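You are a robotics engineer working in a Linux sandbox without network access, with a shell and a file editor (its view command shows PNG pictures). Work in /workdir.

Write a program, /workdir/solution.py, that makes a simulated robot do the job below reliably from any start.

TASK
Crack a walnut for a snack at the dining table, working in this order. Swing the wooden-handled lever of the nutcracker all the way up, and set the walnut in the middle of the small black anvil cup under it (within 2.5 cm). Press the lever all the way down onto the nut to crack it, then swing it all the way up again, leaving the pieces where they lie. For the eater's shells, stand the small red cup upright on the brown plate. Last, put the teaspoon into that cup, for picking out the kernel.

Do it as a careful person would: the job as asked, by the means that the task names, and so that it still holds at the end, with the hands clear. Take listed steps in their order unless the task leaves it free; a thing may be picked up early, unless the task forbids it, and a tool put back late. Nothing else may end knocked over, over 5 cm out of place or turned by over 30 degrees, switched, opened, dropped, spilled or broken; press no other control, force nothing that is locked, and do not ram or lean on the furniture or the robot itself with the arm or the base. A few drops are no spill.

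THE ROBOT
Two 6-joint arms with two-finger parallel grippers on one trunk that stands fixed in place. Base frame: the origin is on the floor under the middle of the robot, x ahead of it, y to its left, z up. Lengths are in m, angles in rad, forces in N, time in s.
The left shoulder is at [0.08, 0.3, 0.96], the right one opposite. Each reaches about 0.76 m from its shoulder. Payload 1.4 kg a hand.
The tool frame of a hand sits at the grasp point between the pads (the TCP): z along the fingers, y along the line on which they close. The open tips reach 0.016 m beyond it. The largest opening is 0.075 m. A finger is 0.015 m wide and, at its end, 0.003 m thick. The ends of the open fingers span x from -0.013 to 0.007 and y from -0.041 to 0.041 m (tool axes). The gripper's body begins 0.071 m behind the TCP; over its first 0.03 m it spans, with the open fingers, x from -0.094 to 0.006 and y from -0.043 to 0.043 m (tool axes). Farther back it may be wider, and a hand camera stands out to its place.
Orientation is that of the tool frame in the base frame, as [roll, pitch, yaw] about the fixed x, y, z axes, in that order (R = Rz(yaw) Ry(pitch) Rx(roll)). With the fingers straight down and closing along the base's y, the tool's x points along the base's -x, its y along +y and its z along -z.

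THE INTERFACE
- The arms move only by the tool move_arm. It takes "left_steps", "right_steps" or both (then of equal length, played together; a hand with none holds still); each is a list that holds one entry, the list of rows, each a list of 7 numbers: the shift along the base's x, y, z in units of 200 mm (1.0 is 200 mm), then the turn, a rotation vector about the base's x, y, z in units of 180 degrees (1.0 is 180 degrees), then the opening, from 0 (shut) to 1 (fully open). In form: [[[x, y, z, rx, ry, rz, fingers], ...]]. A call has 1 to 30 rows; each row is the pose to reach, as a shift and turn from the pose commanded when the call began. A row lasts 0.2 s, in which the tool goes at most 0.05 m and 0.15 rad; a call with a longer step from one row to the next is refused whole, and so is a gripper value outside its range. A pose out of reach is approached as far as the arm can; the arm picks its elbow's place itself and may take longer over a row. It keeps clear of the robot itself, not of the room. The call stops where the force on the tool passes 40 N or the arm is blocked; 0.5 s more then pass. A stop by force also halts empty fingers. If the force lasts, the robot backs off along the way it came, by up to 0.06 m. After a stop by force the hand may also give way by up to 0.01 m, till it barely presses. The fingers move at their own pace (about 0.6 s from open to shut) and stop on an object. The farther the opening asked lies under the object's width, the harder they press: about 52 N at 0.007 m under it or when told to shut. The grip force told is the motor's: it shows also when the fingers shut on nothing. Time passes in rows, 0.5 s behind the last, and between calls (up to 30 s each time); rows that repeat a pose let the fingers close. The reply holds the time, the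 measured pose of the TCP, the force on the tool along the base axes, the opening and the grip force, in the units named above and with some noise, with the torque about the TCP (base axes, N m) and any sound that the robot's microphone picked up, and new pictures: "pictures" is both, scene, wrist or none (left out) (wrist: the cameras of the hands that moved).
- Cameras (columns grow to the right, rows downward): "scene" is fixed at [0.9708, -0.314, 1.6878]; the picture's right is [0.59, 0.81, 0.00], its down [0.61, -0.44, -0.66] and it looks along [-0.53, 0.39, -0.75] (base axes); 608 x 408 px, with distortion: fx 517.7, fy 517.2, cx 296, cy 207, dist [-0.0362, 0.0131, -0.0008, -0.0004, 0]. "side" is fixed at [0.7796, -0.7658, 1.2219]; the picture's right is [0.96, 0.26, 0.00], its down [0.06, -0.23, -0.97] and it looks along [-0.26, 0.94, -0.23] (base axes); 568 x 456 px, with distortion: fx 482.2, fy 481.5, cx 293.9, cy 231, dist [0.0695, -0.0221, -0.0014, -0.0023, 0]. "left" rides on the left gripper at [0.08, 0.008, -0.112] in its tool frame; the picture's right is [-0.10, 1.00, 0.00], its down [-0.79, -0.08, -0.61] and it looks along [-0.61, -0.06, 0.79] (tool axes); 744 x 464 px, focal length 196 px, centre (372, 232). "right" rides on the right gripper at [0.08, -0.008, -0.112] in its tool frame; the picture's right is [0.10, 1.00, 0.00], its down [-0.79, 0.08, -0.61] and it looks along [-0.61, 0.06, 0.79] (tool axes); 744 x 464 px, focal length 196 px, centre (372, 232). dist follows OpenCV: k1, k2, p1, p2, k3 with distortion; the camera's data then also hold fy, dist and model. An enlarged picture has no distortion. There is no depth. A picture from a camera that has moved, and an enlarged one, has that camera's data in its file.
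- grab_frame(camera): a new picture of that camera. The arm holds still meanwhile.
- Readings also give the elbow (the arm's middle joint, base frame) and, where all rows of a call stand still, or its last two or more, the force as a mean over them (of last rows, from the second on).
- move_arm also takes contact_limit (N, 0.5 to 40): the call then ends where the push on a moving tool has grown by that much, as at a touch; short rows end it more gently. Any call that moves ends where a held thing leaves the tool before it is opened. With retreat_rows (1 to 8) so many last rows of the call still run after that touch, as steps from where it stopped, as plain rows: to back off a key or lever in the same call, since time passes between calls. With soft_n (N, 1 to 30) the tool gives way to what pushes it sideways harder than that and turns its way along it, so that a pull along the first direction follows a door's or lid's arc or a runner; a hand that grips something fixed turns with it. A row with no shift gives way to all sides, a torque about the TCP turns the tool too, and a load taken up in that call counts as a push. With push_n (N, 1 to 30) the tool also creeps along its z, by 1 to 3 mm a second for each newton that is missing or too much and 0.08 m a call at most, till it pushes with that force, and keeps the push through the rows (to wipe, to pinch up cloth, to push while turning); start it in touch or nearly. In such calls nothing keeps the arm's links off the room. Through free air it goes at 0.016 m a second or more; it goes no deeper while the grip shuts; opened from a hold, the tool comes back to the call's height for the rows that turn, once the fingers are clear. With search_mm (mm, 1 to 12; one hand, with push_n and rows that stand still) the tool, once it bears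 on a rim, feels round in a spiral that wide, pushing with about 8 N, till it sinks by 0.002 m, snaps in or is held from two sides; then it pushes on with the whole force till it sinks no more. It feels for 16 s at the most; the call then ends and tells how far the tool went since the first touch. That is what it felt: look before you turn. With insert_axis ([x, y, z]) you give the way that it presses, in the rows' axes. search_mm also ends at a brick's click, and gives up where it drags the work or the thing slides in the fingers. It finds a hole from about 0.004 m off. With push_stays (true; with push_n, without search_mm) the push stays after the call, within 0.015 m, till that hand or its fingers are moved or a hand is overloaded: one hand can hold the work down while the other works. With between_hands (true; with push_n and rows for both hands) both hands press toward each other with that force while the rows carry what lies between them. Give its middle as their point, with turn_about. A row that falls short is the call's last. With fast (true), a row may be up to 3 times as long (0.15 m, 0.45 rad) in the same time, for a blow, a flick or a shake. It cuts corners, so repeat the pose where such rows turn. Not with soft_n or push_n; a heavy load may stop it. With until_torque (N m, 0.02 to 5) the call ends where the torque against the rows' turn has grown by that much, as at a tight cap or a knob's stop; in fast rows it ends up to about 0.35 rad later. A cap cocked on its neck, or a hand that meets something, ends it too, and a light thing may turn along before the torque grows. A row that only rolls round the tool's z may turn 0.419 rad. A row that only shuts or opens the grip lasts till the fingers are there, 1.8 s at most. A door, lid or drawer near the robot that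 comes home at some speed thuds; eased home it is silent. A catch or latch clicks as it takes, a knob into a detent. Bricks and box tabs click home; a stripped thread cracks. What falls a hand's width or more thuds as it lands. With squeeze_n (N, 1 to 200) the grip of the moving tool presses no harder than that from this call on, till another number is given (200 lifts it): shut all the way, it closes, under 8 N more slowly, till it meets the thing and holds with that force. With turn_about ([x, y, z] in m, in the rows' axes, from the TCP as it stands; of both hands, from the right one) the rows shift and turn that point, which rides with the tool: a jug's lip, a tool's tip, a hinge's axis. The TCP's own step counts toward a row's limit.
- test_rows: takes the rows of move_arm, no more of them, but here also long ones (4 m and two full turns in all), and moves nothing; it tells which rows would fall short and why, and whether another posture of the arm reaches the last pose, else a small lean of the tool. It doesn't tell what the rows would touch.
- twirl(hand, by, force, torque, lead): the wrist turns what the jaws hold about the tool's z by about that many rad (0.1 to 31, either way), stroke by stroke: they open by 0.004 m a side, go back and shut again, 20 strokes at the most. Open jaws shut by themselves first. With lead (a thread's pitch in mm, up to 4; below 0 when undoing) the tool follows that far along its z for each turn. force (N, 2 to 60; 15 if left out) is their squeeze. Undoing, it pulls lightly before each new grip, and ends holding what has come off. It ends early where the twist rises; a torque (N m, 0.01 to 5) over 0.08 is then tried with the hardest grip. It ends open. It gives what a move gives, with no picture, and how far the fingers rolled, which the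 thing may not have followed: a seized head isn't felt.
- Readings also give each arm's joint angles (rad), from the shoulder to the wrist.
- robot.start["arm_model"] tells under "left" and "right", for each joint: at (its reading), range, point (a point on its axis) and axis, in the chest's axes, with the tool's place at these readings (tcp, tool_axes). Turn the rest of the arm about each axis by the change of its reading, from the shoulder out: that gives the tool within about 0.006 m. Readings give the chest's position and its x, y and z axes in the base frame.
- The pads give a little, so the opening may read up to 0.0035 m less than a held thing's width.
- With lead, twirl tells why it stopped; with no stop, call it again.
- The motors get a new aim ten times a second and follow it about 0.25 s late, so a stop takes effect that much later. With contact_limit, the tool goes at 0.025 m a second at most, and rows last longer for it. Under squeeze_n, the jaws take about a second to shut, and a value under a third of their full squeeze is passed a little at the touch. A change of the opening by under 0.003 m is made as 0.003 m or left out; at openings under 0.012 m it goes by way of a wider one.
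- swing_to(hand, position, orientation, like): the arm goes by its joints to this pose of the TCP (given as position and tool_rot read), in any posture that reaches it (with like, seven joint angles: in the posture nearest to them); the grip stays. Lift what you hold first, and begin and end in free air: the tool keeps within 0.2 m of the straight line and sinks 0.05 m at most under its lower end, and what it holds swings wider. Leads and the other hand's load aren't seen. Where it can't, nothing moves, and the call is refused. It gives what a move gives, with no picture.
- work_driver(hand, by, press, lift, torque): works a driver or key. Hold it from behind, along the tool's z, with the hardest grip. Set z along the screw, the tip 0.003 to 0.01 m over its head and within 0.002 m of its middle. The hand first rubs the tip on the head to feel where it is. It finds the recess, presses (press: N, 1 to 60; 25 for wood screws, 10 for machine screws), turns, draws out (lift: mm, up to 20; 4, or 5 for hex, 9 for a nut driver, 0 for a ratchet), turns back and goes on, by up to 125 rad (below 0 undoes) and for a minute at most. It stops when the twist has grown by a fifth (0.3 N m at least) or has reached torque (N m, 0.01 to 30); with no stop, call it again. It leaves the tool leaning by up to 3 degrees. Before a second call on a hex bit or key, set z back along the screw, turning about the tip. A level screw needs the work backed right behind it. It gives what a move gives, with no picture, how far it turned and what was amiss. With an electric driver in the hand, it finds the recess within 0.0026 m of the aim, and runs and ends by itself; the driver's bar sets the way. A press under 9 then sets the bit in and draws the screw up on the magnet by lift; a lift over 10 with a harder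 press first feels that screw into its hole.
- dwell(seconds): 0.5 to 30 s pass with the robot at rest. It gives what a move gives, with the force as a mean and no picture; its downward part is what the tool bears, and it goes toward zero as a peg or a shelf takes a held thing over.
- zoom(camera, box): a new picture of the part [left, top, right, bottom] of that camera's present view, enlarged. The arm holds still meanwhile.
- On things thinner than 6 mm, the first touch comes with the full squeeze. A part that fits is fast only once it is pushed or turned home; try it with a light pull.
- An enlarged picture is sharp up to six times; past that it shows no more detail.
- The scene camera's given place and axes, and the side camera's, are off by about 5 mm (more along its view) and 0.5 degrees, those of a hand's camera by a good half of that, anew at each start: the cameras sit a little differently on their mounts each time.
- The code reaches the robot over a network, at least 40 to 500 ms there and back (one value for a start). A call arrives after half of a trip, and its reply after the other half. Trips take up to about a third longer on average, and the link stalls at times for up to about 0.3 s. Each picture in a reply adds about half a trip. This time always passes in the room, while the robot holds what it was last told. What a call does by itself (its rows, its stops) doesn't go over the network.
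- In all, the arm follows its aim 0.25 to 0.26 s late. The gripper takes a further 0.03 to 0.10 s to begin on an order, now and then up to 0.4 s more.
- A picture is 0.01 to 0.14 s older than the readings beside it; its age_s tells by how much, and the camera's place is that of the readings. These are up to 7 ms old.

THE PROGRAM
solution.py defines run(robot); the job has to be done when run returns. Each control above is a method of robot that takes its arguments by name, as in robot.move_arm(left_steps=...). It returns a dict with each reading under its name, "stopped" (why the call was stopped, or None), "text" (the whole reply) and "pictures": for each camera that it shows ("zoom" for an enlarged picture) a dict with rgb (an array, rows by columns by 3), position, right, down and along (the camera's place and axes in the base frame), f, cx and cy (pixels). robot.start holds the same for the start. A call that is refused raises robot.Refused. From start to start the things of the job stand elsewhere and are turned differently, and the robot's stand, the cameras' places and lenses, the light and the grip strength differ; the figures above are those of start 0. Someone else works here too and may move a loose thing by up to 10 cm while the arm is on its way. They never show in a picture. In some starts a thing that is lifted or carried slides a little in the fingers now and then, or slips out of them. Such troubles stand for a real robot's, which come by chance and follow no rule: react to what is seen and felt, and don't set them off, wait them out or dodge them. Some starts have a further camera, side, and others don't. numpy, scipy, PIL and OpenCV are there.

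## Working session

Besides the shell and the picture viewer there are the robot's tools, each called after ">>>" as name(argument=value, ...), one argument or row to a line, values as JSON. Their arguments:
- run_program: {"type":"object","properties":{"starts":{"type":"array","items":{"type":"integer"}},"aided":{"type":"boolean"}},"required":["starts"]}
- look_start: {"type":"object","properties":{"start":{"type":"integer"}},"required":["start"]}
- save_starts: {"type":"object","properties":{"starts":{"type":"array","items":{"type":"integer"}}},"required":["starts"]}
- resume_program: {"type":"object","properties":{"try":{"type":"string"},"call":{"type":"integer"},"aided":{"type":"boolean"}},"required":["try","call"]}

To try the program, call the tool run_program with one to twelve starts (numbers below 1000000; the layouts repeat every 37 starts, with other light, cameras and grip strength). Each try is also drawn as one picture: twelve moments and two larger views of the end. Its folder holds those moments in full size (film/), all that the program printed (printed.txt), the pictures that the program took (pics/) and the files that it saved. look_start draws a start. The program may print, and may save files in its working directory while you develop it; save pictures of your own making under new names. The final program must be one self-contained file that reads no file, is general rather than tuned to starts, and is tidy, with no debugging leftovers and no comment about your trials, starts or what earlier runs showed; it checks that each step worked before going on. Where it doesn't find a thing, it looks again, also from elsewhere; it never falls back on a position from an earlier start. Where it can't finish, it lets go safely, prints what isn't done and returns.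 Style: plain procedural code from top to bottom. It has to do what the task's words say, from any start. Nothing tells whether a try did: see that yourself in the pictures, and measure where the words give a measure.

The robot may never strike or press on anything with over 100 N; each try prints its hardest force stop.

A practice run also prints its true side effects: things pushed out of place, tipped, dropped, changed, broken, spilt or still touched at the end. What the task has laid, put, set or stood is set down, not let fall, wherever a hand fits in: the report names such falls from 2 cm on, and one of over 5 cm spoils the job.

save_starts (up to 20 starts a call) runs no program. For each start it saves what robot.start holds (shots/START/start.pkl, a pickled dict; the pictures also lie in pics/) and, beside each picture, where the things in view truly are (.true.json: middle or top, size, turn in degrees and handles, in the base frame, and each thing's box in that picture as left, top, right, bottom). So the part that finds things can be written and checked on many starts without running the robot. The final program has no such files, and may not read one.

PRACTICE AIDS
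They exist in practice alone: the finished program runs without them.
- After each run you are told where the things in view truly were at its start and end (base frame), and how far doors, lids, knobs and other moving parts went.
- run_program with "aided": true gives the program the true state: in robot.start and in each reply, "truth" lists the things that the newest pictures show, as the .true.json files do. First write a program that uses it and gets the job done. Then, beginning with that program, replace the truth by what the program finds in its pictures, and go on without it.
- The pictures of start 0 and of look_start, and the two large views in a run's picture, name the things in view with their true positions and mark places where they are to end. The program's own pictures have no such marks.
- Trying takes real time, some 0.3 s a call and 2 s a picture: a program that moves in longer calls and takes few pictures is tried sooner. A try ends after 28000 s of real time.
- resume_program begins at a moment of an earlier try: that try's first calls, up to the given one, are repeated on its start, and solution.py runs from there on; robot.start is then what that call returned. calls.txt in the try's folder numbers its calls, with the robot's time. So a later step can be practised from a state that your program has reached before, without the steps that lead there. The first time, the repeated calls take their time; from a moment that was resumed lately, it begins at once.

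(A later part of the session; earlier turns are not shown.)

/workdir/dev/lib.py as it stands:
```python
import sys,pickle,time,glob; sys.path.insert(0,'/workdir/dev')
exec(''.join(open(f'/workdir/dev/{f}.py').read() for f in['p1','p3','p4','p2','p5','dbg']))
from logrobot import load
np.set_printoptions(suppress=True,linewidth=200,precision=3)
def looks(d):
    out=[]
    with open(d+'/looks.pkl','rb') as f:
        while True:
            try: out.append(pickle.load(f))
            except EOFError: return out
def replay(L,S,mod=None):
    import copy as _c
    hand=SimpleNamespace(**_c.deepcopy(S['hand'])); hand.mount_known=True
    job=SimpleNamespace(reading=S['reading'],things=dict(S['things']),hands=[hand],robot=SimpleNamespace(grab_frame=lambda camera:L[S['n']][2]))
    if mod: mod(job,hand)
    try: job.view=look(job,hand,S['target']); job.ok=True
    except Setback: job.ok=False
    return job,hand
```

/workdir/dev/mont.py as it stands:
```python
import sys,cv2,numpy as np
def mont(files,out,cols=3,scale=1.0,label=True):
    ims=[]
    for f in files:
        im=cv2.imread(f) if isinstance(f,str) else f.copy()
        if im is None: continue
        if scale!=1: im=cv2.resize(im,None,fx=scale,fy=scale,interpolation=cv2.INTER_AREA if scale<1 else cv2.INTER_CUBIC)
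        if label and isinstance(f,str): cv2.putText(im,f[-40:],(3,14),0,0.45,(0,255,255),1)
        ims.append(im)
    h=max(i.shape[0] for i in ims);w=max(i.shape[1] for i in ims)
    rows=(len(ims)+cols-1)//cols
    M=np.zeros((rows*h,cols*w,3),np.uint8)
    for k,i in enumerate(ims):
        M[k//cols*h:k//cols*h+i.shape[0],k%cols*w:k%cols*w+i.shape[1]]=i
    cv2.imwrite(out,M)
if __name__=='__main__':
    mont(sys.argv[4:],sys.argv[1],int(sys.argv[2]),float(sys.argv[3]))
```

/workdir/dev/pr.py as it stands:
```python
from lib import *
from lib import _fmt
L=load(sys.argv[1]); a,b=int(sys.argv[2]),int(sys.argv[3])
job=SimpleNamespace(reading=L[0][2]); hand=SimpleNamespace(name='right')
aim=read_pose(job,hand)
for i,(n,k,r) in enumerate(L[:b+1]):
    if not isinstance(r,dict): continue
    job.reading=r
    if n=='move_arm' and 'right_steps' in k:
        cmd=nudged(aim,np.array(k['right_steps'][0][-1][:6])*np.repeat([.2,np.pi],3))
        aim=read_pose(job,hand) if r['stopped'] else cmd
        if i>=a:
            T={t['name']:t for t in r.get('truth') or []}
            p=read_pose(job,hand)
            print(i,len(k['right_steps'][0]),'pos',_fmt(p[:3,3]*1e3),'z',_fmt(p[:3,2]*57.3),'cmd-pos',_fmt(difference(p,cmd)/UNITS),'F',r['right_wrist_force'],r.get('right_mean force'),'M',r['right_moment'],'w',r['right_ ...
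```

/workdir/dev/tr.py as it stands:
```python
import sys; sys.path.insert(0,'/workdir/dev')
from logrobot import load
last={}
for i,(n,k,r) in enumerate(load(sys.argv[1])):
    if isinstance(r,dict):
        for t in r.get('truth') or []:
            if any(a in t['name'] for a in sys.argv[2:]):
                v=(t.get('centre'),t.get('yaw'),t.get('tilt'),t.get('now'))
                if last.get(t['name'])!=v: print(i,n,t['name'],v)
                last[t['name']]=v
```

>>> run_program(
  starts=[40,41,42,43,44,45,46,47,48,49,50,51],
  aided=true,
)

```text
start 40: the program ran to its end; ended at 401 s after 229 calls; force stops 1, the hardest at 41 N; side effects: none; picture: runs/027_start40/film.png
truly, at the start (base frame, m): nutcracker lever middle [0.6, -0.14, 0.803], turned to 10.0 degrees (shut -75.0, open 10.0); walnut middle [0.455, -0.188, 0.775], turned 13.0 degrees; nutcracker anvil top [0.6, -0.018, 0.79], turned 90.0 degrees; custard cup middle [0.455, 0.244, 0.783], turned 128.0 degrees; nut dish middle [0.654, 0.224, 0.772], turned 3.0 degrees; teaspoon middle [0.461, 0.017, 0.762], turned -127.0 degrees; beeswax candle middle [0.7, 0.37, 0.797], turned 90.0 degrees; lever nutcracker middle [0.6, -0.065, 0.799], turned 0.0 degrees; beeswax candle middle [0.77, 0.43, 0.797], turned 90.0 degrees
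truly, at the end (base frame, m): nutcracker lever middle [0.603, -0.017, 1.001], turned to -75.0 degrees (shut -75.0, open 10.0); walnut middle [-20.249, 42.146, -99.985], turned 77.0 degrees; nutcracker anvil top [0.603, -0.019, 0.79], turned 92.0 degrees; custard cup middle [0.658, 0.226, 0.788], turned 129.0 degrees; nut dish middle [0.654, 0.224, 0.772], turned 3.0 degrees; teaspoon middle [0.686, 0.22, 0.804], turned 166.0 degrees
truly, parts that move: nutcracker lever turns from -75 (shut) to 10 (open) degrees: 10 at the start, -75 to 10 on the way, -75 at the end
The job is done.

start 41: the program ran to its end; ended at 321 s after 187 calls; force stops 1, the hardest at 43 N; side effects: none; picture: runs/027_start41/film.png
truly, at the start (base frame, m): nutcracker lever middle [0.55, -0.14, 0.803], turned to 10.0 degrees (shut -75.0, open 10.0); walnut middle [0.392, -0.154, 0.775], turned -85.0 degrees; nutcracker anvil top [0.55, -0.018, 0.79], turned 90.0 degrees; custard cup middle [0.42, 0.24, 0.783], turned -108.0 degrees; nut dish middle [0.638, 0.186, 0.772], turned -91.0 degrees; teaspoon middle [0.398, 0.033, 0.762], turned -51.0 degrees; beeswax candle middle [0.65, 0.37, 0.797], turned 90.0 degrees; lever nutcracker middle [0.55, -0.065, 0.799], turned 0.0 degrees; beeswax candle middle [0.72, 0.43, 0.797], turned 90.0 degrees
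truly, at the end (base frame, m): nutcracker lever middle [0.559, -0.02, 1.0], turned to -74.7 degrees (shut -75.0, open 10.0); walnut middle [-20.304, 42.15, -99.985], turned -70.0 degrees; nutcracker anvil top [0.559, -0.022, 0.79], turned 97.0 degrees; custard cup middle [0.636, 0.179, 0.788], turned -96.0 degrees; nut dish middle [0.638, 0.186, 0.772], turned -91.0 degrees; teaspoon middle [0.625, 0.153, 0.804], turned 61.0 degrees
truly, parts that move: nutcracker lever turns from -75 (shut) to 10 (open) degrees: 10 at the start, -75 to 10 on the way, -74.7 at the end
The job is done.

start 42: the program ran to its end; ended at 367 s after 219 calls; force stops 1, the hardest at 44 N; side effects: none; picture: runs/027_start42/film.png
truly, at the start (base frame, m): nutcracker lever middle [0.6, -0.14, 0.803], turned to 10.0 degrees (shut -75.0, open 10.0); walnut middle [0.454, -0.019, 0.775], turned -105.0 degrees; nutcracker anvil top [0.6, -0.018, 0.79], turned 90.0 degrees; custard cup middle [0.46, 0.334, 0.783], turned 131.0 degrees; nut dish middle [0.676, 0.211, 0.772], turned -105.0 degrees; teaspoon middle [0.509, -0.041, 0.762], turned 91.0 degrees; beeswax candle middle [0.7, 0.37, 0.797], turned 90.0 degrees; lever nutcracker middle [0.6, -0.065, 0.799], turned 0.0 degrees; beeswax candle middle [0.77, 0.43, 0.797], turned 90.0 degrees
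truly, at the end (base frame, m): nutcracker lever middle [0.599, -0.016, 1.001], turned to -74.8 degrees (shut -75.0, open 10.0); walnut middle [-20.254, 42.147, -99.985], turned -126.0 degrees; nutcracker anvil top [0.599, -0.019, 0.79], turned 89.0 degrees; custard cup middle [0.68, 0.208, 0.788], turned 130.0 degrees; nut dish middle [0.676, 0.211, 0.772], turned -105.0 degrees; teaspoon middle [0.509, -0.041, 0.762], turned 91.0 degrees
truly, parts that move: nutcracker lever turns from -75 (shut) to 10 (open) degrees: 10 at the start, -75 to 10 on the way, -74.8 at the end
Setback: no hand can take the spoon to its place
Setback: no hand can take the spoon to its place
Setback: no hand can take the spoon to its place
Setback: no hand can take the spoon to its place
Setback: no hand can take the spoon to its place
Setback: no hand can take the spoon to its place
Setback: no hand can take the spoon to its place
Setback: no hand can take the spoon to its place
Setback: no hand can take the spoon to its place
Setback: no hand can take the spoon to its place
Setback: no hand can take the spoon to its place
Setback: no hand can take the spoon to its place
Setback: no hand can take the spoon to its place
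Not done: place the spoon

start 43: the program ran to its end; ended at 730 s after 418 calls; force stops 1, the hardest at 40 N; side effects: none; picture: runs/027_start43/film.png
truly, at the start (base frame, m): nutcracker lever middle [0.55, 0.01, 0.803], turned to 10.0 degrees (shut -75.0, open 10.0); walnut middle [0.367, 0.212, 0.775], turned -93.0 degrees; nutcracker anvil top [0.55, 0.132, 0.79], turned 90.0 degrees; custard cup middle [0.414, 0.38, 0.783], turned 156.0 degrees; nut dish middle [0.6, 0.34, 0.772], turned 90.0 degrees; teaspoon middle [0.448, 0.212, 0.762], turned -89.0 degrees; lever nutcracker middle [0.55, 0.085, 0.799], turned 0.0 degrees; beeswax candle middle [0.65, 0.52, 0.797], turned 90.0 degrees; beeswax candle middle [0.72, 0.58, 0.797], turned 90.0 degrees
truly, at the end (base frame, m): nutcracker lever middle [0.55, 0.135, 1.001], turned to -75.0 degrees (shut -75.0, open 10.0); walnut middle [-20.304, 42.296, -99.985], turned -114.0 degrees; nutcracker anvil top [0.55, 0.132, 0.79], turned 90.0 degrees; custard cup middle [0.604, 0.339, 0.788], turned 148.0 degrees; nut dish middle [0.6, 0.34, 0.772], turned 90.0 degrees; teaspoon middle [0.632, 0.342, 0.804], turned -179.0 degrees
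truly, parts that move: nutcracker lever turns from -75 (shut) to 10 (open) degrees: 10 at the start, -75 to 10 on the way, -75 at the end
Setback: the lever is not where it was seen before
Setback: the cup is not where it was seen before
Setback: the spoon is not where it was seen before
Setback: the spoon is not where it was seen before
Setback: the spoon is not where it was seen before
Setback: the spoon is not where it was seen before
Setback: the spoon is not where it was seen before
Setback: the spoon is not where it was seen before
Setback: the fingers missed the spoon
Setback: the spoon is not where it was seen before
Setback: the spoon is not where it was seen before
Setback: the spoon is not where it was seen before
Not done: place the spoon

start 44: the program ran to its end; ended at 1164 s after 920 calls; force stops 1, the hardest at 49 N; side effects: nutcracker on the floor; walnut on the floor; tea spoon on the floor; nutcracker was pushed out of place; picture: runs/027_start44/film.png
truly, at the start (base frame, m): nutcracker lever middle [0.5, 0.16, 0.803], turned to 10.0 degrees (shut -75.0, open 10.0); walnut middle [0.322, 0.191, 0.775], turned -19.0 degrees; nutcracker anvil top [0.5, 0.282, 0.79], turned 90.0 degrees; custard cup middle [0.369, 0.49, 0.783], turned 139.0 degrees; nut dish middle [0.604, 0.507, 0.772], turned -93.0 degrees; teaspoon middle [0.358, 0.344, 0.762], turned 52.0 degrees; lever nutcracker middle [0.5, 0.235, 0.799], turned 0.0 degrees; beeswax candle middle [0.6, 0.67, 0.797], turned 90.0 degrees
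truly, at the end (base frame, m): nutcracker lever middle [0.434, -0.013, 0.043], turned to 10.0 degrees (shut -75.0, open 10.0); walnut middle [0.375, -0.269, 0.014], turned 136.0 degrees; nutcracker anvil top [0.399, 0.104, 0.03], turned 107.0 degrees; custard cup middle [0.369, 0.49, 0.783], turned 139.0 degrees; nut dish middle [0.604, 0.507, 0.772], turned -93.0 degrees; teaspoon middle [0.292, 0.424, 0.002], turned -53.0 degrees
truly, parts that move: nutcracker lever turns from -75 (shut) to 10 (open) degrees: 10 at the start, -75 to 10 on the way, 10 at the end
Setback: the nutcracker is nowhere to be seen
Setback: the nutcracker is nowhere to be seen
Setback: the nutcracker is nowhere to be seen
Setback: the nutcracker is nowhere to be seen
Setback: the nutcracker is nowhere to be seen
Setback: the nutcracker is nowhere to be seen
Setback: the nutcracker is nowhere to be seen
Setback: the nutcracker is nowhere to be seen
Setback: the nutcracker is nowhere to be seen
Setback: the nutcracker is nowhere to be seen
Setback: the nutcracker is nowhere to be seen
Setback: the nutcracker is nowhere to be seen
Setback: the nutcracker is nowhere to be seen
Setback: the nutcracker is nowhere to be seen
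Setback: the nutcracker is nowhere to be seen
Not done: crack the walnut, raise the lever, place the cup, place the spoon

start 45: the program ran to its end; ended at 386 s after 184 calls; force stops 1, the hardest at 46 N; side effects: none; picture: runs/027_start45/film.png
truly, at the start (base frame, m): nutcracker lever middle [0.6, -0.09, 0.803], turned to 10.0 degrees (shut -75.0, open 10.0); walnut middle [0.497, -0.076, 0.775], turned 169.0 degrees; nutcracker anvil top [0.6, 0.032, 0.79], turned 90.0 degrees; custard cup middle [0.486, 0.221, 0.783], turned -7.0 degrees; nut dish middle [0.664, 0.256, 0.772], turned 4.0 degrees; teaspoon middle [0.49, 0.057, 0.762], turned 81.0 degrees; beeswax candle middle [0.7, 0.42, 0.797], turned 90.0 degrees; lever nutcracker middle [0.6, -0.015, 0.799], turned 0.0 degrees; beeswax candle middle [0.77, 0.48, 0.797], turned 90.0 degrees
truly, at the end (base frame, m): nutcracker lever middle [0.6, 0.034, 1.001], turned to -75.0 degrees (shut -75.0, open 10.0); walnut middle [-20.254, 42.197, -99.985], turned -129.0 degrees; nutcracker anvil top [0.6, 0.031, 0.79], turned 90.0 degrees; custard cup middle [0.668, 0.256, 0.788], turned 4.0 degrees; nut dish middle [0.664, 0.256, 0.772], turned 5.0 degrees; teaspoon middle [0.694, 0.259, 0.803], turned -178.0 degrees
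truly, parts that move: nutcracker lever turns from -75 (shut) to 10 (open) degrees: 10 at the start, -75 to 10 on the way, -75 at the end
The job is done.

start 46: the program ran to its end; ended at 479 s after 249 calls; force stops 4, the hardest at 46 N; side effects: none; picture: runs/027_start46/film.png
truly, at the start (base frame, m): nutcracker lever middle [0.6, -0.14, 0.803], turned to 10.0 degrees (shut -75.0, open 10.0); walnut middle [0.46, -0.167, 0.775], turned 113.0 degrees; nutcracker anvil top [0.6, -0.018, 0.79], turned 90.0 degrees; custard cup middle [0.446, 0.327, 0.783], turned -134.0 degrees; nut dish middle [0.641, 0.226, 0.772], turned -177.0 degrees; teaspoon middle [0.441, 0.038, 0.762], turned 77.0 degrees; beeswax candle middle [0.7, 0.37, 0.797], turned 90.0 degrees; lever nutcracker middle [0.6, -0.065, 0.799], turned 0.0 degrees; beeswax candle middle [0.77, 0.43, 0.797], turned 90.0 degrees
truly, at the end (base frame, m): nutcracker lever middle [0.604, -0.018, 1.001], turned to -75.0 degrees (shut -75.0, open 10.0); walnut middle [-20.247, 42.147, -99.985], turned 103.0 degrees; nutcracker anvil top [0.604, -0.02, 0.79], turned 93.0 degrees; custard cup middle [0.641, 0.226, 0.788], turned -142.0 degrees; nut dish middle [0.641, 0.226, 0.772], turned -177.0 degrees; teaspoon middle [0.67, 0.224, 0.804], turned 179.0 degrees
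truly, parts that move: nutcracker lever turns from -75 (shut) to 10 (open) degrees: 10 at the start, -75 to 10 on the way, -75 at the end
Setback: stopped in row 1 (right hand): the force on the tool passed its limit at 40 N (the readings are from after the stop); the commanded pose is now the measured one
Setback: stopped in row 1 (right hand): the force on the tool passed its limit at 40 N (the readings are from after the stop); the commanded pose is now the measured one
Setback: stopped in row 1 (right hand): the force on the tool passed its limit at 40 N (the readings are from after the stop); the commanded pose is now the measured one
The job is done.

start 47: the program ran to its end; ended at 352 s after 197 calls; force stops 2, the hardest at 49 N; side effects: none; picture: runs/027_start47/film.png
truly, at the start (base frame, m): nutcracker lever middle [0.6, -0.14, 0.803], turned to 10.0 degrees (shut -75.0, open 10.0); walnut middle [0.467, -0.126, 0.775], turned -44.0 degrees; nutcracker anvil top [0.6, -0.018, 0.79], turned 90.0 degrees; custard cup middle [0.446, 0.26, 0.783], turned 96.0 degrees; nut dish middle [0.632, 0.214, 0.772], turned -78.0 degrees; teaspoon middle [0.435, 0.12, 0.762], turned 110.0 degrees; beeswax candle middle [0.7, 0.37, 0.797], turned 90.0 degrees; lever nutcracker middle [0.6, -0.065, 0.799], turned 0.0 degrees; beeswax candle middle [0.77, 0.43, 0.797], turned 90.0 degrees
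truly, at the end (base frame, m): nutcracker lever middle [0.603, -0.017, 1.001], turned to -75.0 degrees (shut -75.0, open 10.0); walnut middle [-20.255, 42.141, -99.988], turned -38.0 degrees; nutcracker anvil top [0.603, -0.02, 0.79], turned 92.0 degrees; custard cup middle [0.633, 0.213, 0.788], turned 92.0 degrees; nut dish middle [0.632, 0.214, 0.772], turned -78.0 degrees; teaspoon middle [0.664, 0.216, 0.805], turned -179.0 degrees
truly, parts that move: nutcracker lever turns from -75 (shut) to 10 (open) degrees: 10 at the start, -75 to 10 on the way, -75 at the end
Setback: stopped in row 3 (right hand): the held thing left the tool; the commanded pose is now the measured one
The job is done.

start 48: the program ran to its end; ended at 311 s after 179 calls; force stops 1, the hardest at 48 N; side effects: none; picture: runs/027_start48/film.png
truly, at the start (base frame, m): nutcracker lever middle [0.6, -0.14, 0.803], turned to 10.0 degrees (shut -75.0, open 10.0); walnut middle [0.461, -0.028, 0.775], turned 8.0 degrees; nutcracker anvil top [0.6, -0.018, 0.79], turned 90.0 degrees; custard cup middle [0.462, 0.303, 0.783], turned -149.0 degrees; nut dish middle [0.659, 0.222, 0.772], turned -89.0 degrees; teaspoon middle [0.463, 0.162, 0.762], turned -54.0 degrees; beeswax candle middle [0.7, 0.37, 0.797], turned 90.0 degrees; lever nutcracker middle [0.6, -0.065, 0.799], turned 0.0 degrees; beeswax candle middle [0.77, 0.43, 0.797], turned 90.0 degrees
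truly, at the end (base frame, m): nutcracker lever middle [0.601, -0.015, 1.001], turned to -75.0 degrees (shut -75.0, open 10.0); walnut middle [-20.251, 42.146, -99.985], turned 52.0 degrees; nutcracker anvil top [0.601, -0.018, 0.79], turned 91.0 degrees; custard cup middle [0.658, 0.219, 0.788], turned -135.0 degrees; nut dish middle [0.659, 0.222, 0.772], turned -89.0 degrees; teaspoon middle [0.652, 0.192, 0.804], turned 78.0 degrees
truly, parts that move: nutcracker lever turns from -75 (shut) to 10 (open) degrees: 10 at the start, -75 to 10 on the way, -75 at the end
The job is done.

start 49: the program ran to its end; ended at 418 s after 229 calls; force stops 2, the hardest at 48 N; side effects: none; picture: runs/027_start49/film.png
truly, at the start (base frame, m): nutcracker lever middle [0.6, -0.14, 0.803], turned to 10.0 degrees (shut -75.0, open 10.0); walnut middle [0.488, -0.112, 0.775], turned 39.0 degrees; nutcracker anvil top [0.6, -0.018, 0.79], turned 90.0 degrees; custard cup middle [0.473, 0.238, 0.783], turned -167.0 degrees; nut dish middle [0.681, 0.202, 0.772], turned 13.0 degrees; teaspoon middle [0.466, 0.052, 0.762], turned 136.0 degrees; beeswax candle middle [0.7, 0.37, 0.797], turned 90.0 degrees; lever nutcracker middle [0.6, -0.065, 0.799], turned 0.0 degrees; beeswax candle middle [0.77, 0.43, 0.797], turned 90.0 degrees
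truly, at the end (base frame, m): nutcracker lever middle [0.605, -0.018, 1.001], turned to -75.0 degrees (shut -75.0, open 10.0); walnut middle [-20.248, 42.145, -99.985], turned 89.0 degrees; nutcracker anvil top [0.605, -0.021, 0.79], turned 94.0 degrees; custard cup middle [0.682, 0.201, 0.788], turned -165.0 degrees; nut dish middle [0.681, 0.202, 0.772], turned 13.0 degrees; teaspoon middle [0.709, 0.195, 0.804], turned 165.0 degrees; wooden spoon middle [-0.135, 0.7, 0.918], turned 90.0 degrees
truly, parts that move: nutcracker lever turns from -75 (shut) to 10 (open) degrees: 10 at the start, -75 to 10 on the way, -75 at the end
Setback: stopped in row 3 (right hand): the held thing left the tool; the commanded pose is now the measured one
Setback: the spoon is not where it was seen before
The job is done.

start 50: the program ran to its end; ended at 490 s after 250 calls; force stops 1, the hardest at 44 N; side effects: none; picture: runs/027_start50/film.png
truly, at the start (base frame, m): nutcracker lever middle [0.55, -0.14, 0.803], turned to 10.0 degrees (shut -75.0, open 10.0); walnut middle [0.441, -0.097, 0.775], turned -90.0 degrees; nutcracker anvil top [0.55, -0.018, 0.79], turned 90.0 degrees; custard cup middle [0.412, 0.327, 0.783], turned 103.0 degrees; nut dish middle [0.653, 0.192, 0.772], turned -80.0 degrees; teaspoon middle [0.419, 0.106, 0.762], turned 68.0 degrees; beeswax candle middle [0.65, 0.37, 0.797], turned 90.0 degrees; lever nutcracker middle [0.55, -0.065, 0.799], turned 0.0 degrees; beeswax candle middle [0.72, 0.43, 0.797], turned 90.0 degrees
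truly, at the end (base frame, m): nutcracker lever middle [0.552, -0.017, 1.001], turned to -75.0 degrees (shut -75.0, open 10.0); walnut middle [-20.3, 42.145, -99.985], turned -62.0 degrees; nutcracker anvil top [0.553, -0.02, 0.79], turned 92.0 degrees; custard cup middle [0.656, 0.193, 0.788], turned 78.0 degrees; nut dish middle [0.653, 0.192, 0.772], turned -80.0 degrees; teaspoon middle [0.685, 0.185, 0.804], turned 165.0 degrees
truly, parts that move: nutcracker lever turns from -75 (shut) to 10 (open) degrees: 10 at the start, -75 to 10 on the way, -75 at the end
Setback: the cup is not where it was seen before
Setback: no hand can take the spoon to its place
Setback: no hand can take the spoon to its place
Setback: no hand can take the spoon to its place
Setback: no hand can take the spoon to its place
Setback: no hand can take the spoon to its place
Setback: no hand can take the spoon to its place
Setback: no hand can take the spoon to its place
Setback: no hand can take the spoon to its place
Setback: no hand can take the spoon to its place
Setback: no hand can take the spoon to its place
Setback: no hand can take the spoon to its place
Not done: place the spoon

start 51: the program ran to its end; ended at 363 s after 187 calls; force stops 1, the hardest at 43 N; side effects: none; picture: runs/027_start51/film.png
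truly, at the start (base frame, m): nutcracker lever middle [0.55, -0.09, 0.803], turned to 10.0 degrees (shut -75.0, open 10.0); walnut middle [0.391, -0.131, 0.775], turned 85.0 degrees; nutcracker anvil top [0.55, 0.032, 0.79], turned 90.0 degrees; custard cup middle [0.402, 0.237, 0.783], turned -170.0 degrees; nut dish middle [0.649, 0.276, 0.772], turned -91.0 degrees; teaspoon middle [0.406, 0.038, 0.762], turned 82.0 degrees; beeswax candle middle [0.65, 0.42, 0.797], turned 90.0 degrees; lever nutcracker middle [0.55, -0.015, 0.799], turned 0.0 degrees; beeswax candle middle [0.72, 0.48, 0.797], turned 90.0 degrees
truly, at the end (base frame, m): nutcracker lever middle [0.553, 0.033, 1.001], turned to -75.0 degrees (shut -75.0, open 10.0); walnut middle [-20.298, 42.196, -99.985], turned 85.0 degrees; nutcracker anvil top [0.553, 0.031, 0.79], turned 92.0 degrees; custard cup middle [0.651, 0.276, 0.788], turned 175.0 degrees; nut dish middle [0.649, 0.276, 0.772], turned -91.0 degrees; teaspoon middle [0.678, 0.276, 0.803], turned 176.0 degrees
truly, parts that move: nutcracker lever turns from -75 (shut) to 10 (open) degrees: 10 at the start, -75 to 10 on the way, -75 at the end
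The job is done.
```

```bash
cd /workdir; export OMP_NUM_THREADS=1 OPENBLAS_NUM_THREADS=1; grep -v '^~' runs/027_start44/dbg.txt | awk '/===== crack/{f=1} f' | head -34 | cut -c1-170; python dev/tr.py runs/027_start44 'lever nutcracker' | head -12
```

```text
78 ===== crack the walnut
78 lever hold left ((0,0,0,0),0.2,0.0146)
78 travel left [429.3 266.9 1075.2] way () 25
80 look left [-8.9 -5.6 6.2] [-5.5 -7.9 5.3] lev:(0.836,165)
80 travel left [463.3 266.9 1075.1] way () 8.45
82 look left [-12.1 -3.4 6.9] [-5.2 -7.1 5.9] lev:(0.82,175)
82    EST lever -74.7
82    TRUE lever -75
84   settled [-0.3 0.5 -1.4] (-3.1,-0.2,-1.2)
86   settled [-0.2 -0.3 -1.7] (-1.5,-0.2,-0.8)
87 fingers 0 21.1 9.1
88 swung (-2.3,-3.1,-0.7) 20.7
88    TRUE lever 1.2
88    TRUE nutcracker [500.0 235.0 799.0] 0 0
89 fingers 0.044 43.7 0
90 lever hold left ((0,7,0,0),0.209,0.0154)
90 travel left [482.3 80.2 894.1] way () 23.4
92 look left [-4.1 1.9 0.0] [-3.4 -3.4 5.5] nut:(0.982,152) lev:(0.873,179)
92 travel left [492.2 83.0 872.5] way () 7.67
94 look left [-3.6 2.0 0.8] [-3.5 -2.7 5.4] nut:(0.974,133) lev:(0.875,151)
94    EST lever -0.192
94    TRUE lever 0.2
97   settled [0.3 0.3 0.9] (8.8,-6.4,0.3)
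99 press 8 [-1.3 -2.4 -8.5] (1.21,-1.2,7) 17 1.7
100 press 16 [-2.4 -2.4 -14.4] (-3.05,1.99,13) 17 2.8
101 press 28 [-6.0 -0.9 -33.1] (-0.81,1,20.8) 17.4 6.8
102 STOP stopped in row 5 (left hand): the force on the tool passed its limit at 49 N (the readings are from after the stop); the commanded pose is now the measured one
106 look left [1.7 4.0 0.9] [-4.1 -3.0 6.5] nut:(0.983,129) lev:(0.885,127)
106 cracked False -8.22
106    TRUE lever -8.1
106 travel left [200.0 400.0 970.0] way () 1.41
107 TEXT (heard: thud, thud)
108 sight scene (nutcracker,0.0286,547,584,83,88.7,38.7) [505.8 235.8 760.0] -3.33 NO
110 sight scene (nutcracker,0.357,535,581,84.1,91,36.8) [454.6 114.4 760.0] 89.8 NO
0 start lever nutcracker ([0.5, 0.235, 0.799], 0.0, 0, None)
104 move_arm lever nutcracker ([0.499, 0.235, 0.799], -1.0, 0, None)
107 move_arm lever nutcracker ([0.224, 0.325, 0.737], 104.0, 46, None)
```

View /workdir/runs/027_start44/film.png

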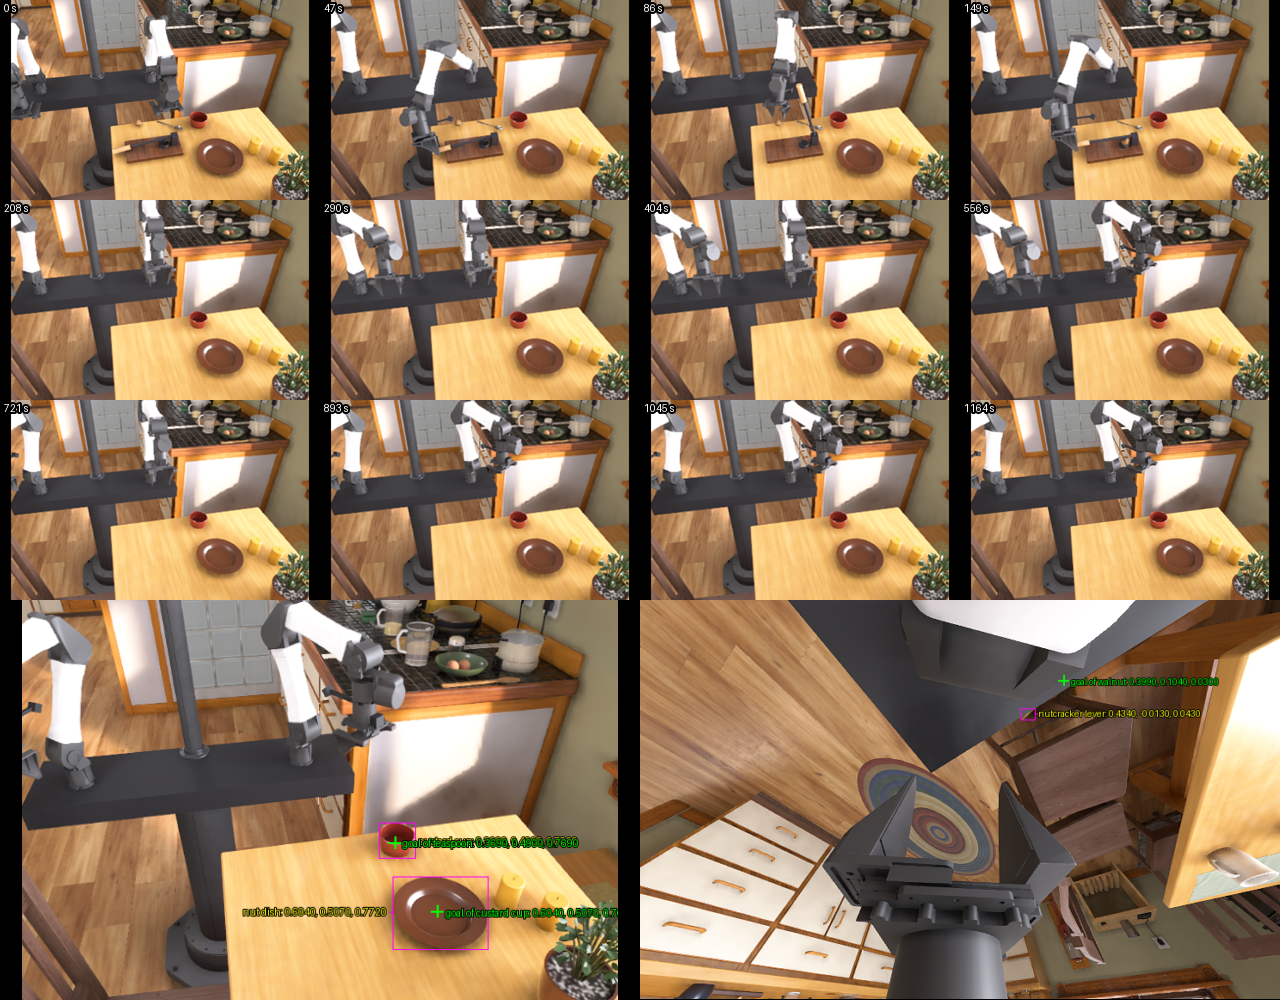

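```bash
cd /workdir && export OMP_NUM_THREADS=1 OPENBLAS_NUM_THREADS=1; for s in 40 41 42 43 45 46 47 48 49 50 51; do echo "== $s"; grep -E '^[0-9]+ (press (8|28)|cracked|STOP|SETBACK the|TEXT|  TOUCH)' runs/027_start$s/dbg.txt | cut -c1-110 | sed 's/stopped in //;s/the force on the tool passed its limit//;s/(the readings.*//' | head -16; done
```

```text
== 40
120 press 8 [0.2 0.8 -8.4] (-2.22,0.78,6.31) 16.1 6
122 press 28 [-6.1 -1.1 -25.3] (0.68,0.39,24.5) 17 6.7
123 STOP row 6 (right hand):  at 41 N 
127 cracked True 8.45
== 41
85 press 8 [4.2 -2.1 -1.7] (1.9,0.18,6.76) 15.5 5.5
87 press 28 [-0.8 -4.4 -16.2] (1.11,0.45,25.1) 14.8 6.5
88 STOP row 5 (right hand):  at 43 N 
92 cracked True 9.55
108   TOUCH [0.1 2.9 -9.9] (-11.1,-3.6,12.4)
== 42
26   TOUCH [-2.2 1.0 -4.5] (-11.1,-5.3,16.9)
90 press 8 [-1.0 1.7 -6.0] (-1.42,-0.34,7.22) 15.8 6.1
92 press 28 [-8.4 0.0 -21.2] (-1.08,-0.12,24.2) 16.1 7.2
93 STOP row 5 (right hand):  at 44 N 
97 cracked True 9.51
== 43
60   TOUCH [-2.6 -1.7 -1.9] (8.2,6.3,2.5)
84 TEXT (right hand out of reach, approached as far as the arm can: row 18 (row 18: the arm would meet the oth
86 SETBACK the lever is not where it was seen before
101 press 8 [-0.2 6.1 -2.2] (3.6,0.85,6.89) 16.6 6.3
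103 press 28 [-6.1 3.5 -17.6] (3.14,2.09,25) 17.2 7.1
104 STOP row 6 (right hand):  at 40 N 
108 cracked True 8.87
137 SETBACK the cup is not where it was seen before
224 SETBACK the spoon is not where it was seen before
245 SETBACK the spoon is not where it was seen before
267 SETBACK the spoon is not where it was seen before
288 TEXT (left hand out of reach, approached as far as the arm can: row 6 (row 6: the arm would meet the robot
290 SETBACK the spoon is not where it was seen before
312 SETBACK the spoon is not where it was seen before
334 SETBACK the spoon is not where it was seen before
365 SETBACK the fingers missed the spoon
== 45
89 press 8 [-0.7 -0.0 -6.1] (1.45,-0.04,6.69) 16.4 6.2
91 press 28 [-13.4 -2.6 -20.6] (2.02,0.03,24.8) 16.2 7.1
92 STOP row 5 (right hand):  at 46 N 
96 cracked True 9.49
== 46
27 STOP row 1 (right hand):  at 40 N 
50 STOP row 1 (right hand):  at 40 N 
136 press 8 [-6.9 0.8 -2.8] (3.66,-0.23,9.5) 15.8 5.8
138 press 28 [-12.4 -0.0 -14.5] (3.3,-0.22,26.2) 16.1 6.6
139 STOP row 5 (right hand):  at 46 N 
143 cracked True 9.42
162 STOP row 1 (right hand):  at 40 N 
== 47
83 press 8 [-1.2 1.0 -6.9] (-2.04,-0.13,6.73) 16 5.5
85 press 28 [-7.4 -0.5 -24.8] (-0.26,0.64,23.9) 16 7.2
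86 STOP row 5 (right hand):  at 40 N 
88 STOP row 3 (right hand): the held thing left the tool; the commanded pose is now the measured on
103 press 8 [-1.0 -1.8 -10.0] (-1.49,0.09,5.93) 16.4 6.9
105 press 28 [-12.6 -3.4 -27.6] (-1.96,-0.01,25.3) 16 8.4
106 STOP row 3 (right hand):  at 49 N 
110 cracked True 9.58
== 48
83 press 8 [1.8 -1.2 -7.2] (2.74,-0.13,7.62) 14.4 6
85 press 28 [-6.0 -2.1 -21.1] (-1.41,0.38,25.7) 14 6.8
86 STOP row 4 (right hand):  at 48 N 
90 cracked True 9.4
== 49
89 press 8 [-0.2 -2.1 -7.3] (-0.37,-0.29,6.57) 16.3 5.8
91 press 28 [-6.5 -3.1 -23.1] (0.38,0.06,23.6) 16.7 6.7
92 STOP row 6 (right hand):  at 43 N 
94 STOP row 3 (right hand): the held thing left the tool; the commanded pose is now the measured on
109 press 8 [0.4 -1.6 -3.8] (2.95,-0.25,8.16) 15.8 10
111 press 28 [-5.0 -4.0 -14.7] (1.7,-0.11,25.7) 17.5 10
112 STOP row 3 (right hand):  at 48 N 
116 cracked True 8.96
176 SETBACK the spoon is not where it was seen before
== 50
83 press 8 [-1.1 -1.8 -6.9] (-1.72,-0.11,6.98) 16.5 5.7
85 press 28 [-6.1 -3.4 -19.1] (2.22,0.58,25.5) 17.3 6.8
86 STOP row 5 (right hand):  at 44 N 
90 cracked True 9.61
118 SETBACK the cup is not where it was seen before
== 51
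92 press 8 [-0.2 -1.0 -6.3] (-0.95,0.21,6.19) 15.8 6
94 press 28 [-5.9 -4.1 -19.8] (-0.9,0.26,24.2) 17.3 6.8
95 STOP row 5 (right hand):  at 43 N 
99 cracked True 9.57
```

```bash
cd /workdir && export OMP_NUM_THREADS=1 OPENBLAS_NUM_THREADS=1; grep -A1 cracked runs/027_start4[03]/dbg.txt | cut -c1-80; awk '$1+0>=16 && $1+0<=28 || /^~2[0-7] /' runs/027_start46/dbg.txt | cut -c1-150 | tail -16; cd dev; python pr.py ../runs/027_start46 24 27 | cut -c1-220; python pr.py ../runs/027_start46 48 50 | cut -c1-220;  python pr.py ../runs/027_start46 160 162 | cut -c1-220
```

```text
runs/027_start40/dbg.txt:127 cracked True 8.45
runs/027_start40/dbg.txt-127    TRUE lever 10
--
runs/027_start43/dbg.txt:108 cracked True 8.87
runs/027_start43/dbg.txt-108    TRUE lever 10
16 look right [2.1 5.8 2.1] [0.8 2.6 0.3] nut:(0.927,155) lev:(0.791,182) wal:(0.159,59)
16 travel right [582.4 -215.3 819.6] way () 2
18 look right [3.2 6.3 0.5] [0.6 2.7 0.3] nut:(0.91,141) lev:(0.767,166) wal:(0.272,52)
18    EST lever 10.3
18    TRUE lever 10
~20   settle [-0.5 0.2 -0.5] [-0.2 0.1 -0.0] (-4,-1,1.8)
20   settled [-0.5 0.2 -0.5] (-4,-1,1.8)
~21   settle [1.4 1.9 -5.8] [-0.4 0.2 -0.2] (-4.9,-1,4.1)
~22   settle [-0.6 2.0 -5.7] [-0.2 0.4 0.0] (-7.7,-1.9,5.3)
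~23   settle [-1.4 1.8 -5.3] [-0.1 0.4 0.2] (-7.6,-2.8,7.9)
~24   settle [-2.1 1.4 -5.0] [-0.1 0.4 0.2] (-9.7,-3.3,9.6)
~25   settle [-3.5 0.8 -4.7] [-0.1 0.9 0.2] (-9.2,-4.1,12.8)
~26   settle [-3.4 0.5 -4.2] [-0.0 0.6 0.1] (-11.3,-5.3,14)
26   settled [-3.4 0.5 -4.2] (-11.3,-5.3,14)
27 STOP stopped in row 1 (right hand): the force on the tool passed its limit at 40 N (the readings are from after the stop); the commanded pose is no
24 2 pos [607.2 -217.1 792.4] z [37.7 7.4 -42.5] cmd-pos [-3.5 7.5 -22.8 -0.8 1.4 0.3] F [-9.7, -3.3, 9.6] None M [-0.04, 0.38, 0.1] w 0.044 10.0 0.775 
25 2 pos [608.6 -216.5 792.1] z [38.0 7.4 -42.2] cmd-pos [-8.1 9.0 -30.0 -0.9 2.6 0.6] F [-9.2, -4.1, 12.8] None M [-0.13, 0.48, 0.01] w 0.044 10.0 0.775 
26 2 pos [608.5 -216.2 791.6] z [37.8 7.4 -42.4] cmd-pos [-13.3 9.9 -36.5 -1.0 3.5 0.8] F [-11.3, -5.3, 14.0] None M [-0.11, 0.51, 0.06] w 0.0437 10.0 0.775 
27 3 pos [609.7 -216.9 793.2] z [38.0 7.7 -42.2] cmd-pos [-14.5 10.6 -38.1 -1.2 3.9 0.7] F [-0.2, -0.3, 0.0] [-12.45, -5.25, 14.53] M [-0.05, 0.07, -0.01] w 0.0409 10.0 0.775 row 1 (right hand): the force on the tool pas
48 2 pos [608.0 -216.3 792.0] z [37.7 7.6 -42.4] cmd-pos [-12.2 6.5 -29.3 -1.1 2.9 0.6] F [-5.9, -3.0, 9.8] None M [-0.05, 0.34, 0.05] w 0.0437 10.0 0.775 
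49 2 pos [607.9 -216.0 791.7] z [37.8 7.5 -42.4] cmd-pos [-16.6 7.4 -35.5 -1.3 3.9 1.0] F [-7.8, -4.5, 12.2] None M [-0.13, 0.46, 0.01] w 0.0437 10.0 0.775 
50 3 pos [610.2 -216.4 794.7] z [38.3 7.7 -41.9] cmd-pos [-18.9 7.8 -38.5 -1.3 4.7 0.8] F [1.9, -0.5, -0.6] [-9.36, -4.75, 12.98] M [0.01, -0.05, 0.02] w 0.0406 10.0 0.775 row 1 (right hand): the force on the tool passed
160 2 pos [607.2 -217.3 791.8] z [38.0 7.2 -42.3] cmd-pos [-11.7 7.9 -31.7 -1.1 2.8 0.7] F [-8.9, -5.1, 12.0] None M [-0.09, 0.42, 0.06] w 0.0434 10.0 -99.985 
161 2 pos [606.8 -216.9 791.4] z [38.1 7.2 -42.2] cmd-pos [-16.6 8.9 -38.4 -1.2 3.8 0.9] F [-11.4, -5.8, 14.1] None M [-0.13, 0.48, 0.03] w 0.0434 10.0 -99.985 
162 3 pos [609.0 -217.2 793.5] z [38.5 7.3 -41.8] cmd-pos [-18.8 9.2 -40.5 -1.3 4.5 0.8] F [2.1, -0.7, -0.2] [-8.48, -4.67, 13.14] M [0.03, -0.02, -0.02] w 0.0375 10.0 -99.985 row 1 (right hand): the force on the tool pa
```

```bash
cd /workdir && grep -v '^~' runs/027_start43/dbg.txt | awk '($1+0>=80 && $1+0<=86) || ($1+0>=134 && $1+0<=137)|| ($1+0>=221 && $1+0<=224)|| ($1+0>=287 && $1+0<=290)|| ($1+0>=354 && $1+0<=365)' | grep -v 'TRUE [np]' | cut -c1-215; echo; grep -v '^~' runs/027_start50/dbg.txt | awk '/===== place the spoon/{c++} c==1' | grep -E 'sight.*spoon|REL|TRUE spoon' | cut -c1-170
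```

```text
80 fingers 0 21.5 6.1
81 swung (11.9,-9.9,-0.2) 21.5
81    TRUE lever 3.7
82 fingers 0.044 44.5 0
83 lever hold right ((-15,0,0,0),0.136,0.0122)
83 travel right [527.4 -97.0 881.6] way () 25
84 TEXT (right hand out of reach, approached as far as the arm can: row 18 (row 18: the arm would meet the other arm; short by 0.018 m and 0.035 rad))
86 look right [-20.0 -12.4 0.3] [-2.2 3.6 -1.4] nut:(0.0256,135) lev:(0.0592,142)
86 SETBACK the lever is not where it was seen before
86 travel left [200.0 400.0 970.0] way () 13.2
135 look left [-20.1 -2.9 1.2] [1.1 0.3 1.3] nut:(0.862,311) lev:(0.854,185) pla:(0.885,153) cup:(0.663,181) spo:(0.924,160)
135 grip cup left (0.00753,8.56e-05,[5.4 25.7 4.2 8.6],[0.1 26.0 -0.0 -0.0],[0.0 0.0 -15.0])
135 travel left [403.7 338.1 836.6] way () 2
137 look left [-19.0 -4.6 0.2] [1.4 -0.1 1.5] nut:(0.88,373) lev:(0.918,126) pla:(0.843,132) cup:(0.257,176) spo:(0.951,161)
137 SETBACK the cup is not where it was seen before
137 travel left [200.0 400.0 970.0] way () 8.14
221 sight scene (spoon,0.637,157,162,20.7,69.6,18.1) [339.7 457.4 760.0] 88.6 
222 sight scene (spoon,0.478,155,162,49.7,73.5,27.1) [601.7 -471.2 760.0] 63.9 NO
222    TRUE lever -75
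222    TRUE cup [604.0 339.0 788.0] 148 0
222    TRUE walnut [-20304.0 42296.0 -99985.0] -114 19
222    TRUE spoon [632.0 342.0 804.0] -179 30
222 ===== place the spoon
222 grip spoon left (0.221,0.303,[13.2 9.7 -2.4 -13.9],[13.2 10.4 -24.9 84.8],[-15.0 33.0 105.0])
222 travel left [231.6 343.9 851.6] way () 25
224 look left [-23.8 -3.1 1.6] [1.7 -0.6 1.2] nut:(0.933,56) pla:(0.867,68) cup:(0.865,25) spo:(0.407,147)
224 SETBACK the spoon is not where it was seen before
224 travel left [200.0 400.0 970.0] way () 25
287 sight scene (spoon,0.47,155,162,49.9,74,27) [601.9 -470.6 760.0] 64 NO
287    TRUE lever -75
287    TRUE cup [604.0 339.0 788.0] 148 0
287    TRUE walnut [-20304.0 42296.0 -99985.0] -114 19
287    TRUE spoon [632.0 342.0 804.0] -179 30
287 ===== place the spoon
287 grip spoon left (0.336,0.303,[17.4 9.5 -3.1 -17.9],[13.2 10.4 -24.9 84.8],[-15.0 33.0 105.0])
287 travel left [187.0 344.5 851.6] way () 25
288 TEXT (left hand out of reach, approached as far as the arm can: row 6 (row 6: the arm would meet the robot's body; short by 0.013 m and 0.07 rad))
290 look left [-20.4 -5.3 -0.2] [1.5 -0.4 0.9] nut:(0.985,65) pla:(0.888,33) cup:(0.841,18) spo:(0.18,127)
290 SETBACK the spoon is not where it was seen before
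290 travel left [200.0 400.0 970.0] way () 25
354 sight scene (spoon,0.481,155,162,49.8,73,27) [603.4 -468.0 760.0] 63.9 NO
354    TRUE lever -75
354    TRUE cup [604.0 339.0 788.0] 148 0
354    TRUE walnut [-20304.0 42296.0 -99985.0] -114 19
354    TRUE spoon [632.0 342.0 804.0] -179 30
354 ===== place the spoon
354 grip spoon left (0.222,0.303,[13.2 9.7 -2.4 -13.8],[13.2 10.4 -24.9 84.8],[-15.0 33.0 105.0])
354 travel left [231.3 343.9 851.6] way () 25
356 look left [-26.1 -4.4 -1.7] [1.6 -1.2 1.4] nut:(0.91,57) pla:(0.895,63) cup:(0.862,23) spo:(0.422,148)
356 grip spoon left (0.157,0.308,[18.4 9.5 -3.1 -17.9],[-4.5 14.1 23.0 -94.0],[15.0 33.0 -75.0])
356 travel left [231.1 361.8 801.6] way () 2
358 look left [-35.5 -15.5 -8.9] [0.9 -1.6 3.1] nut:(0.864,29) spo:(0.592,111)
359   settled [0.1 0.7 1.4] (-3.2,-2.2,0.6)
359    TRUE spoon [632.0 342.0 804.0] -179 30
359    EST spoon [247.5 362.0 760.0] 0.296
361   settled [-0.1 -0.0 0.3] (-1.1,0.6,0.7)
363 fingers 0 0 43.4
364 fingers 0.028 27.9 0
365 SETBACK the fingers missed the spoon
365 travel left [200.0 400.0 970.0] way () 25

160    TRUE spoon [419.0 106.0 762.0] 68 2
166    TRUE spoon [417.0 107.0 762.0] 68 2
169    REL spoon est [42.8 -23.9 109.3] 32.8 165 true [42.0 -24.0 108.0] 31 165
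171    REL spoon est [47.8 -12.4 107.6] 33.2 165 true [47.0 -12.0 106.0] 31 166
179    REL spoon est [31.3 -8.2 50.8] 32.9 165 true [30.0 -8.0 50.0] 31 165
180    TRUE spoon [685.0 185.0 804.0] 165 31
187 sight scene (spoon,0.808,160,166,21.6,34.3,25.1) [675.1 192.9 809.5] 165 NO
189 sight scene (spoon,0.395,155,162,44.2,73.9,19.3) [270.6 201.7 760.0] 1.1 NO
198 sight scene (spoon,0.558,153,162,34.8,113,20.4) [744.6 440.5 760.0] 152 
199 sight scene (spoon,0.508,133,162,29.5,115,17.1) [764.4 448.4 760.0] -37.2 NO
200 sight scene (spoon,0.509,142,162,34.3,125,19.4) [750.3 419.7 760.0] 163 NO
200    TRUE spoon [685.0 185.0 804.0] 165 31
```

```bash
cd /workdir && grep -v '^~' runs/027_start43/dbg.txt | awk '/===== place the spoon/{c++} c==1' | grep -E 'sight.*spoon' | head -2 | cut -c1-170; for s in 40 41 45 46 47 48 49 51; do grep 'sight.*spoon' runs/027_start$s/dbg.txt | tail -1 | cut -c1-100; done; python dev/tr.py runs/027_start43 custard | head -3;  python dev/tr.py runs/027_start42 teaspoon | head; python dev/tr.py runs/027_start49 teaspoon | head -3; python dev/tr.py runs/027_start50 custard | head -3; grep -h '=====' runs/027_start42/dbg.txt | head -6; cd runs; python ../dev/mont.py /tmp/m.png 2 0.8 027_start43/fit/137.jpg 027_start50/fit/187.jpg 027_start40/fit/127.jpg 027_start46/fit/018.jpg
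```

```text
208 sight scene (spoon,0.932,158,162,31.4,44.8,24.2) [622.9 340.6 805.2] -178 NO
210 sight scene (spoon,0.266,139,162,58.1,79.7,31.9) [344.2 125.0 760.0] 94.9 NO
228 sight left (spoon,0.911,120,162,29.3,49.3,8.28) [682.3 235.0 803.5] 167 
187 sight scene (spoon,0.877,146,162,99.7,102,2.66) [623.9 152.8 805.8] 60.7 
184 sight scene (spoon,0.948,135,162,40.9,73.9,9.3) [692.1 270.4 802.0] -179 
249 sight scene (spoon,0.933,157,162,51.2,43.1,23.5) [677.8 229.5 804.0] 179 
197 sight scene (spoon,0.878,158,164,37.8,67.3,12.1) [674.1 210.1 806.1] -176 
179 sight scene (spoon,0.907,156,162,99.7,82.4,1.49) [648.8 182.1 807.6] 78.2 
229 sight scene (spoon,0.932,158,162,24.4,43.8,8.16) [713.1 190.0 805.7] 165 
187 sight scene (spoon,0.875,161,166,37.6,77.6,16.2) [675.9 274.3 801.2] 176 
0 start custard cup ([0.414, 0.38, 0.783], 156.0, 0, None)
136 move_arm custard cup ([0.464, 0.451, 0.783], 158.0, 0, None)
158 move_arm custard cup ([0.462, 0.45, 0.783], 163.0, 0, None)
0 start teaspoon ([0.509, -0.041, 0.762], 91.0, 2, None)
0 start teaspoon ([0.466, 0.052, 0.762], 136.0, 2, None)
175 move_arm teaspoon ([0.48, 0.101, 0.762], 134.0, 2, None)
176 grab_frame teaspoon ([0.487, 0.132, 0.762], 132.0, 2, None)
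0 start custard cup ([0.412, 0.327, 0.783], 103.0, 0, None)
116 move_arm custard cup ([0.465, 0.295, 0.783], 106.0, 0, None)
117 zoom custard cup ([0.481, 0.286, 0.783], 107.0, 0, None)
13 ===== raise the lever
39 ===== place the walnut
69 ===== crack the walnut
103 ===== raise the lever
126 ===== place the cup
159 ===== place the spoon
```

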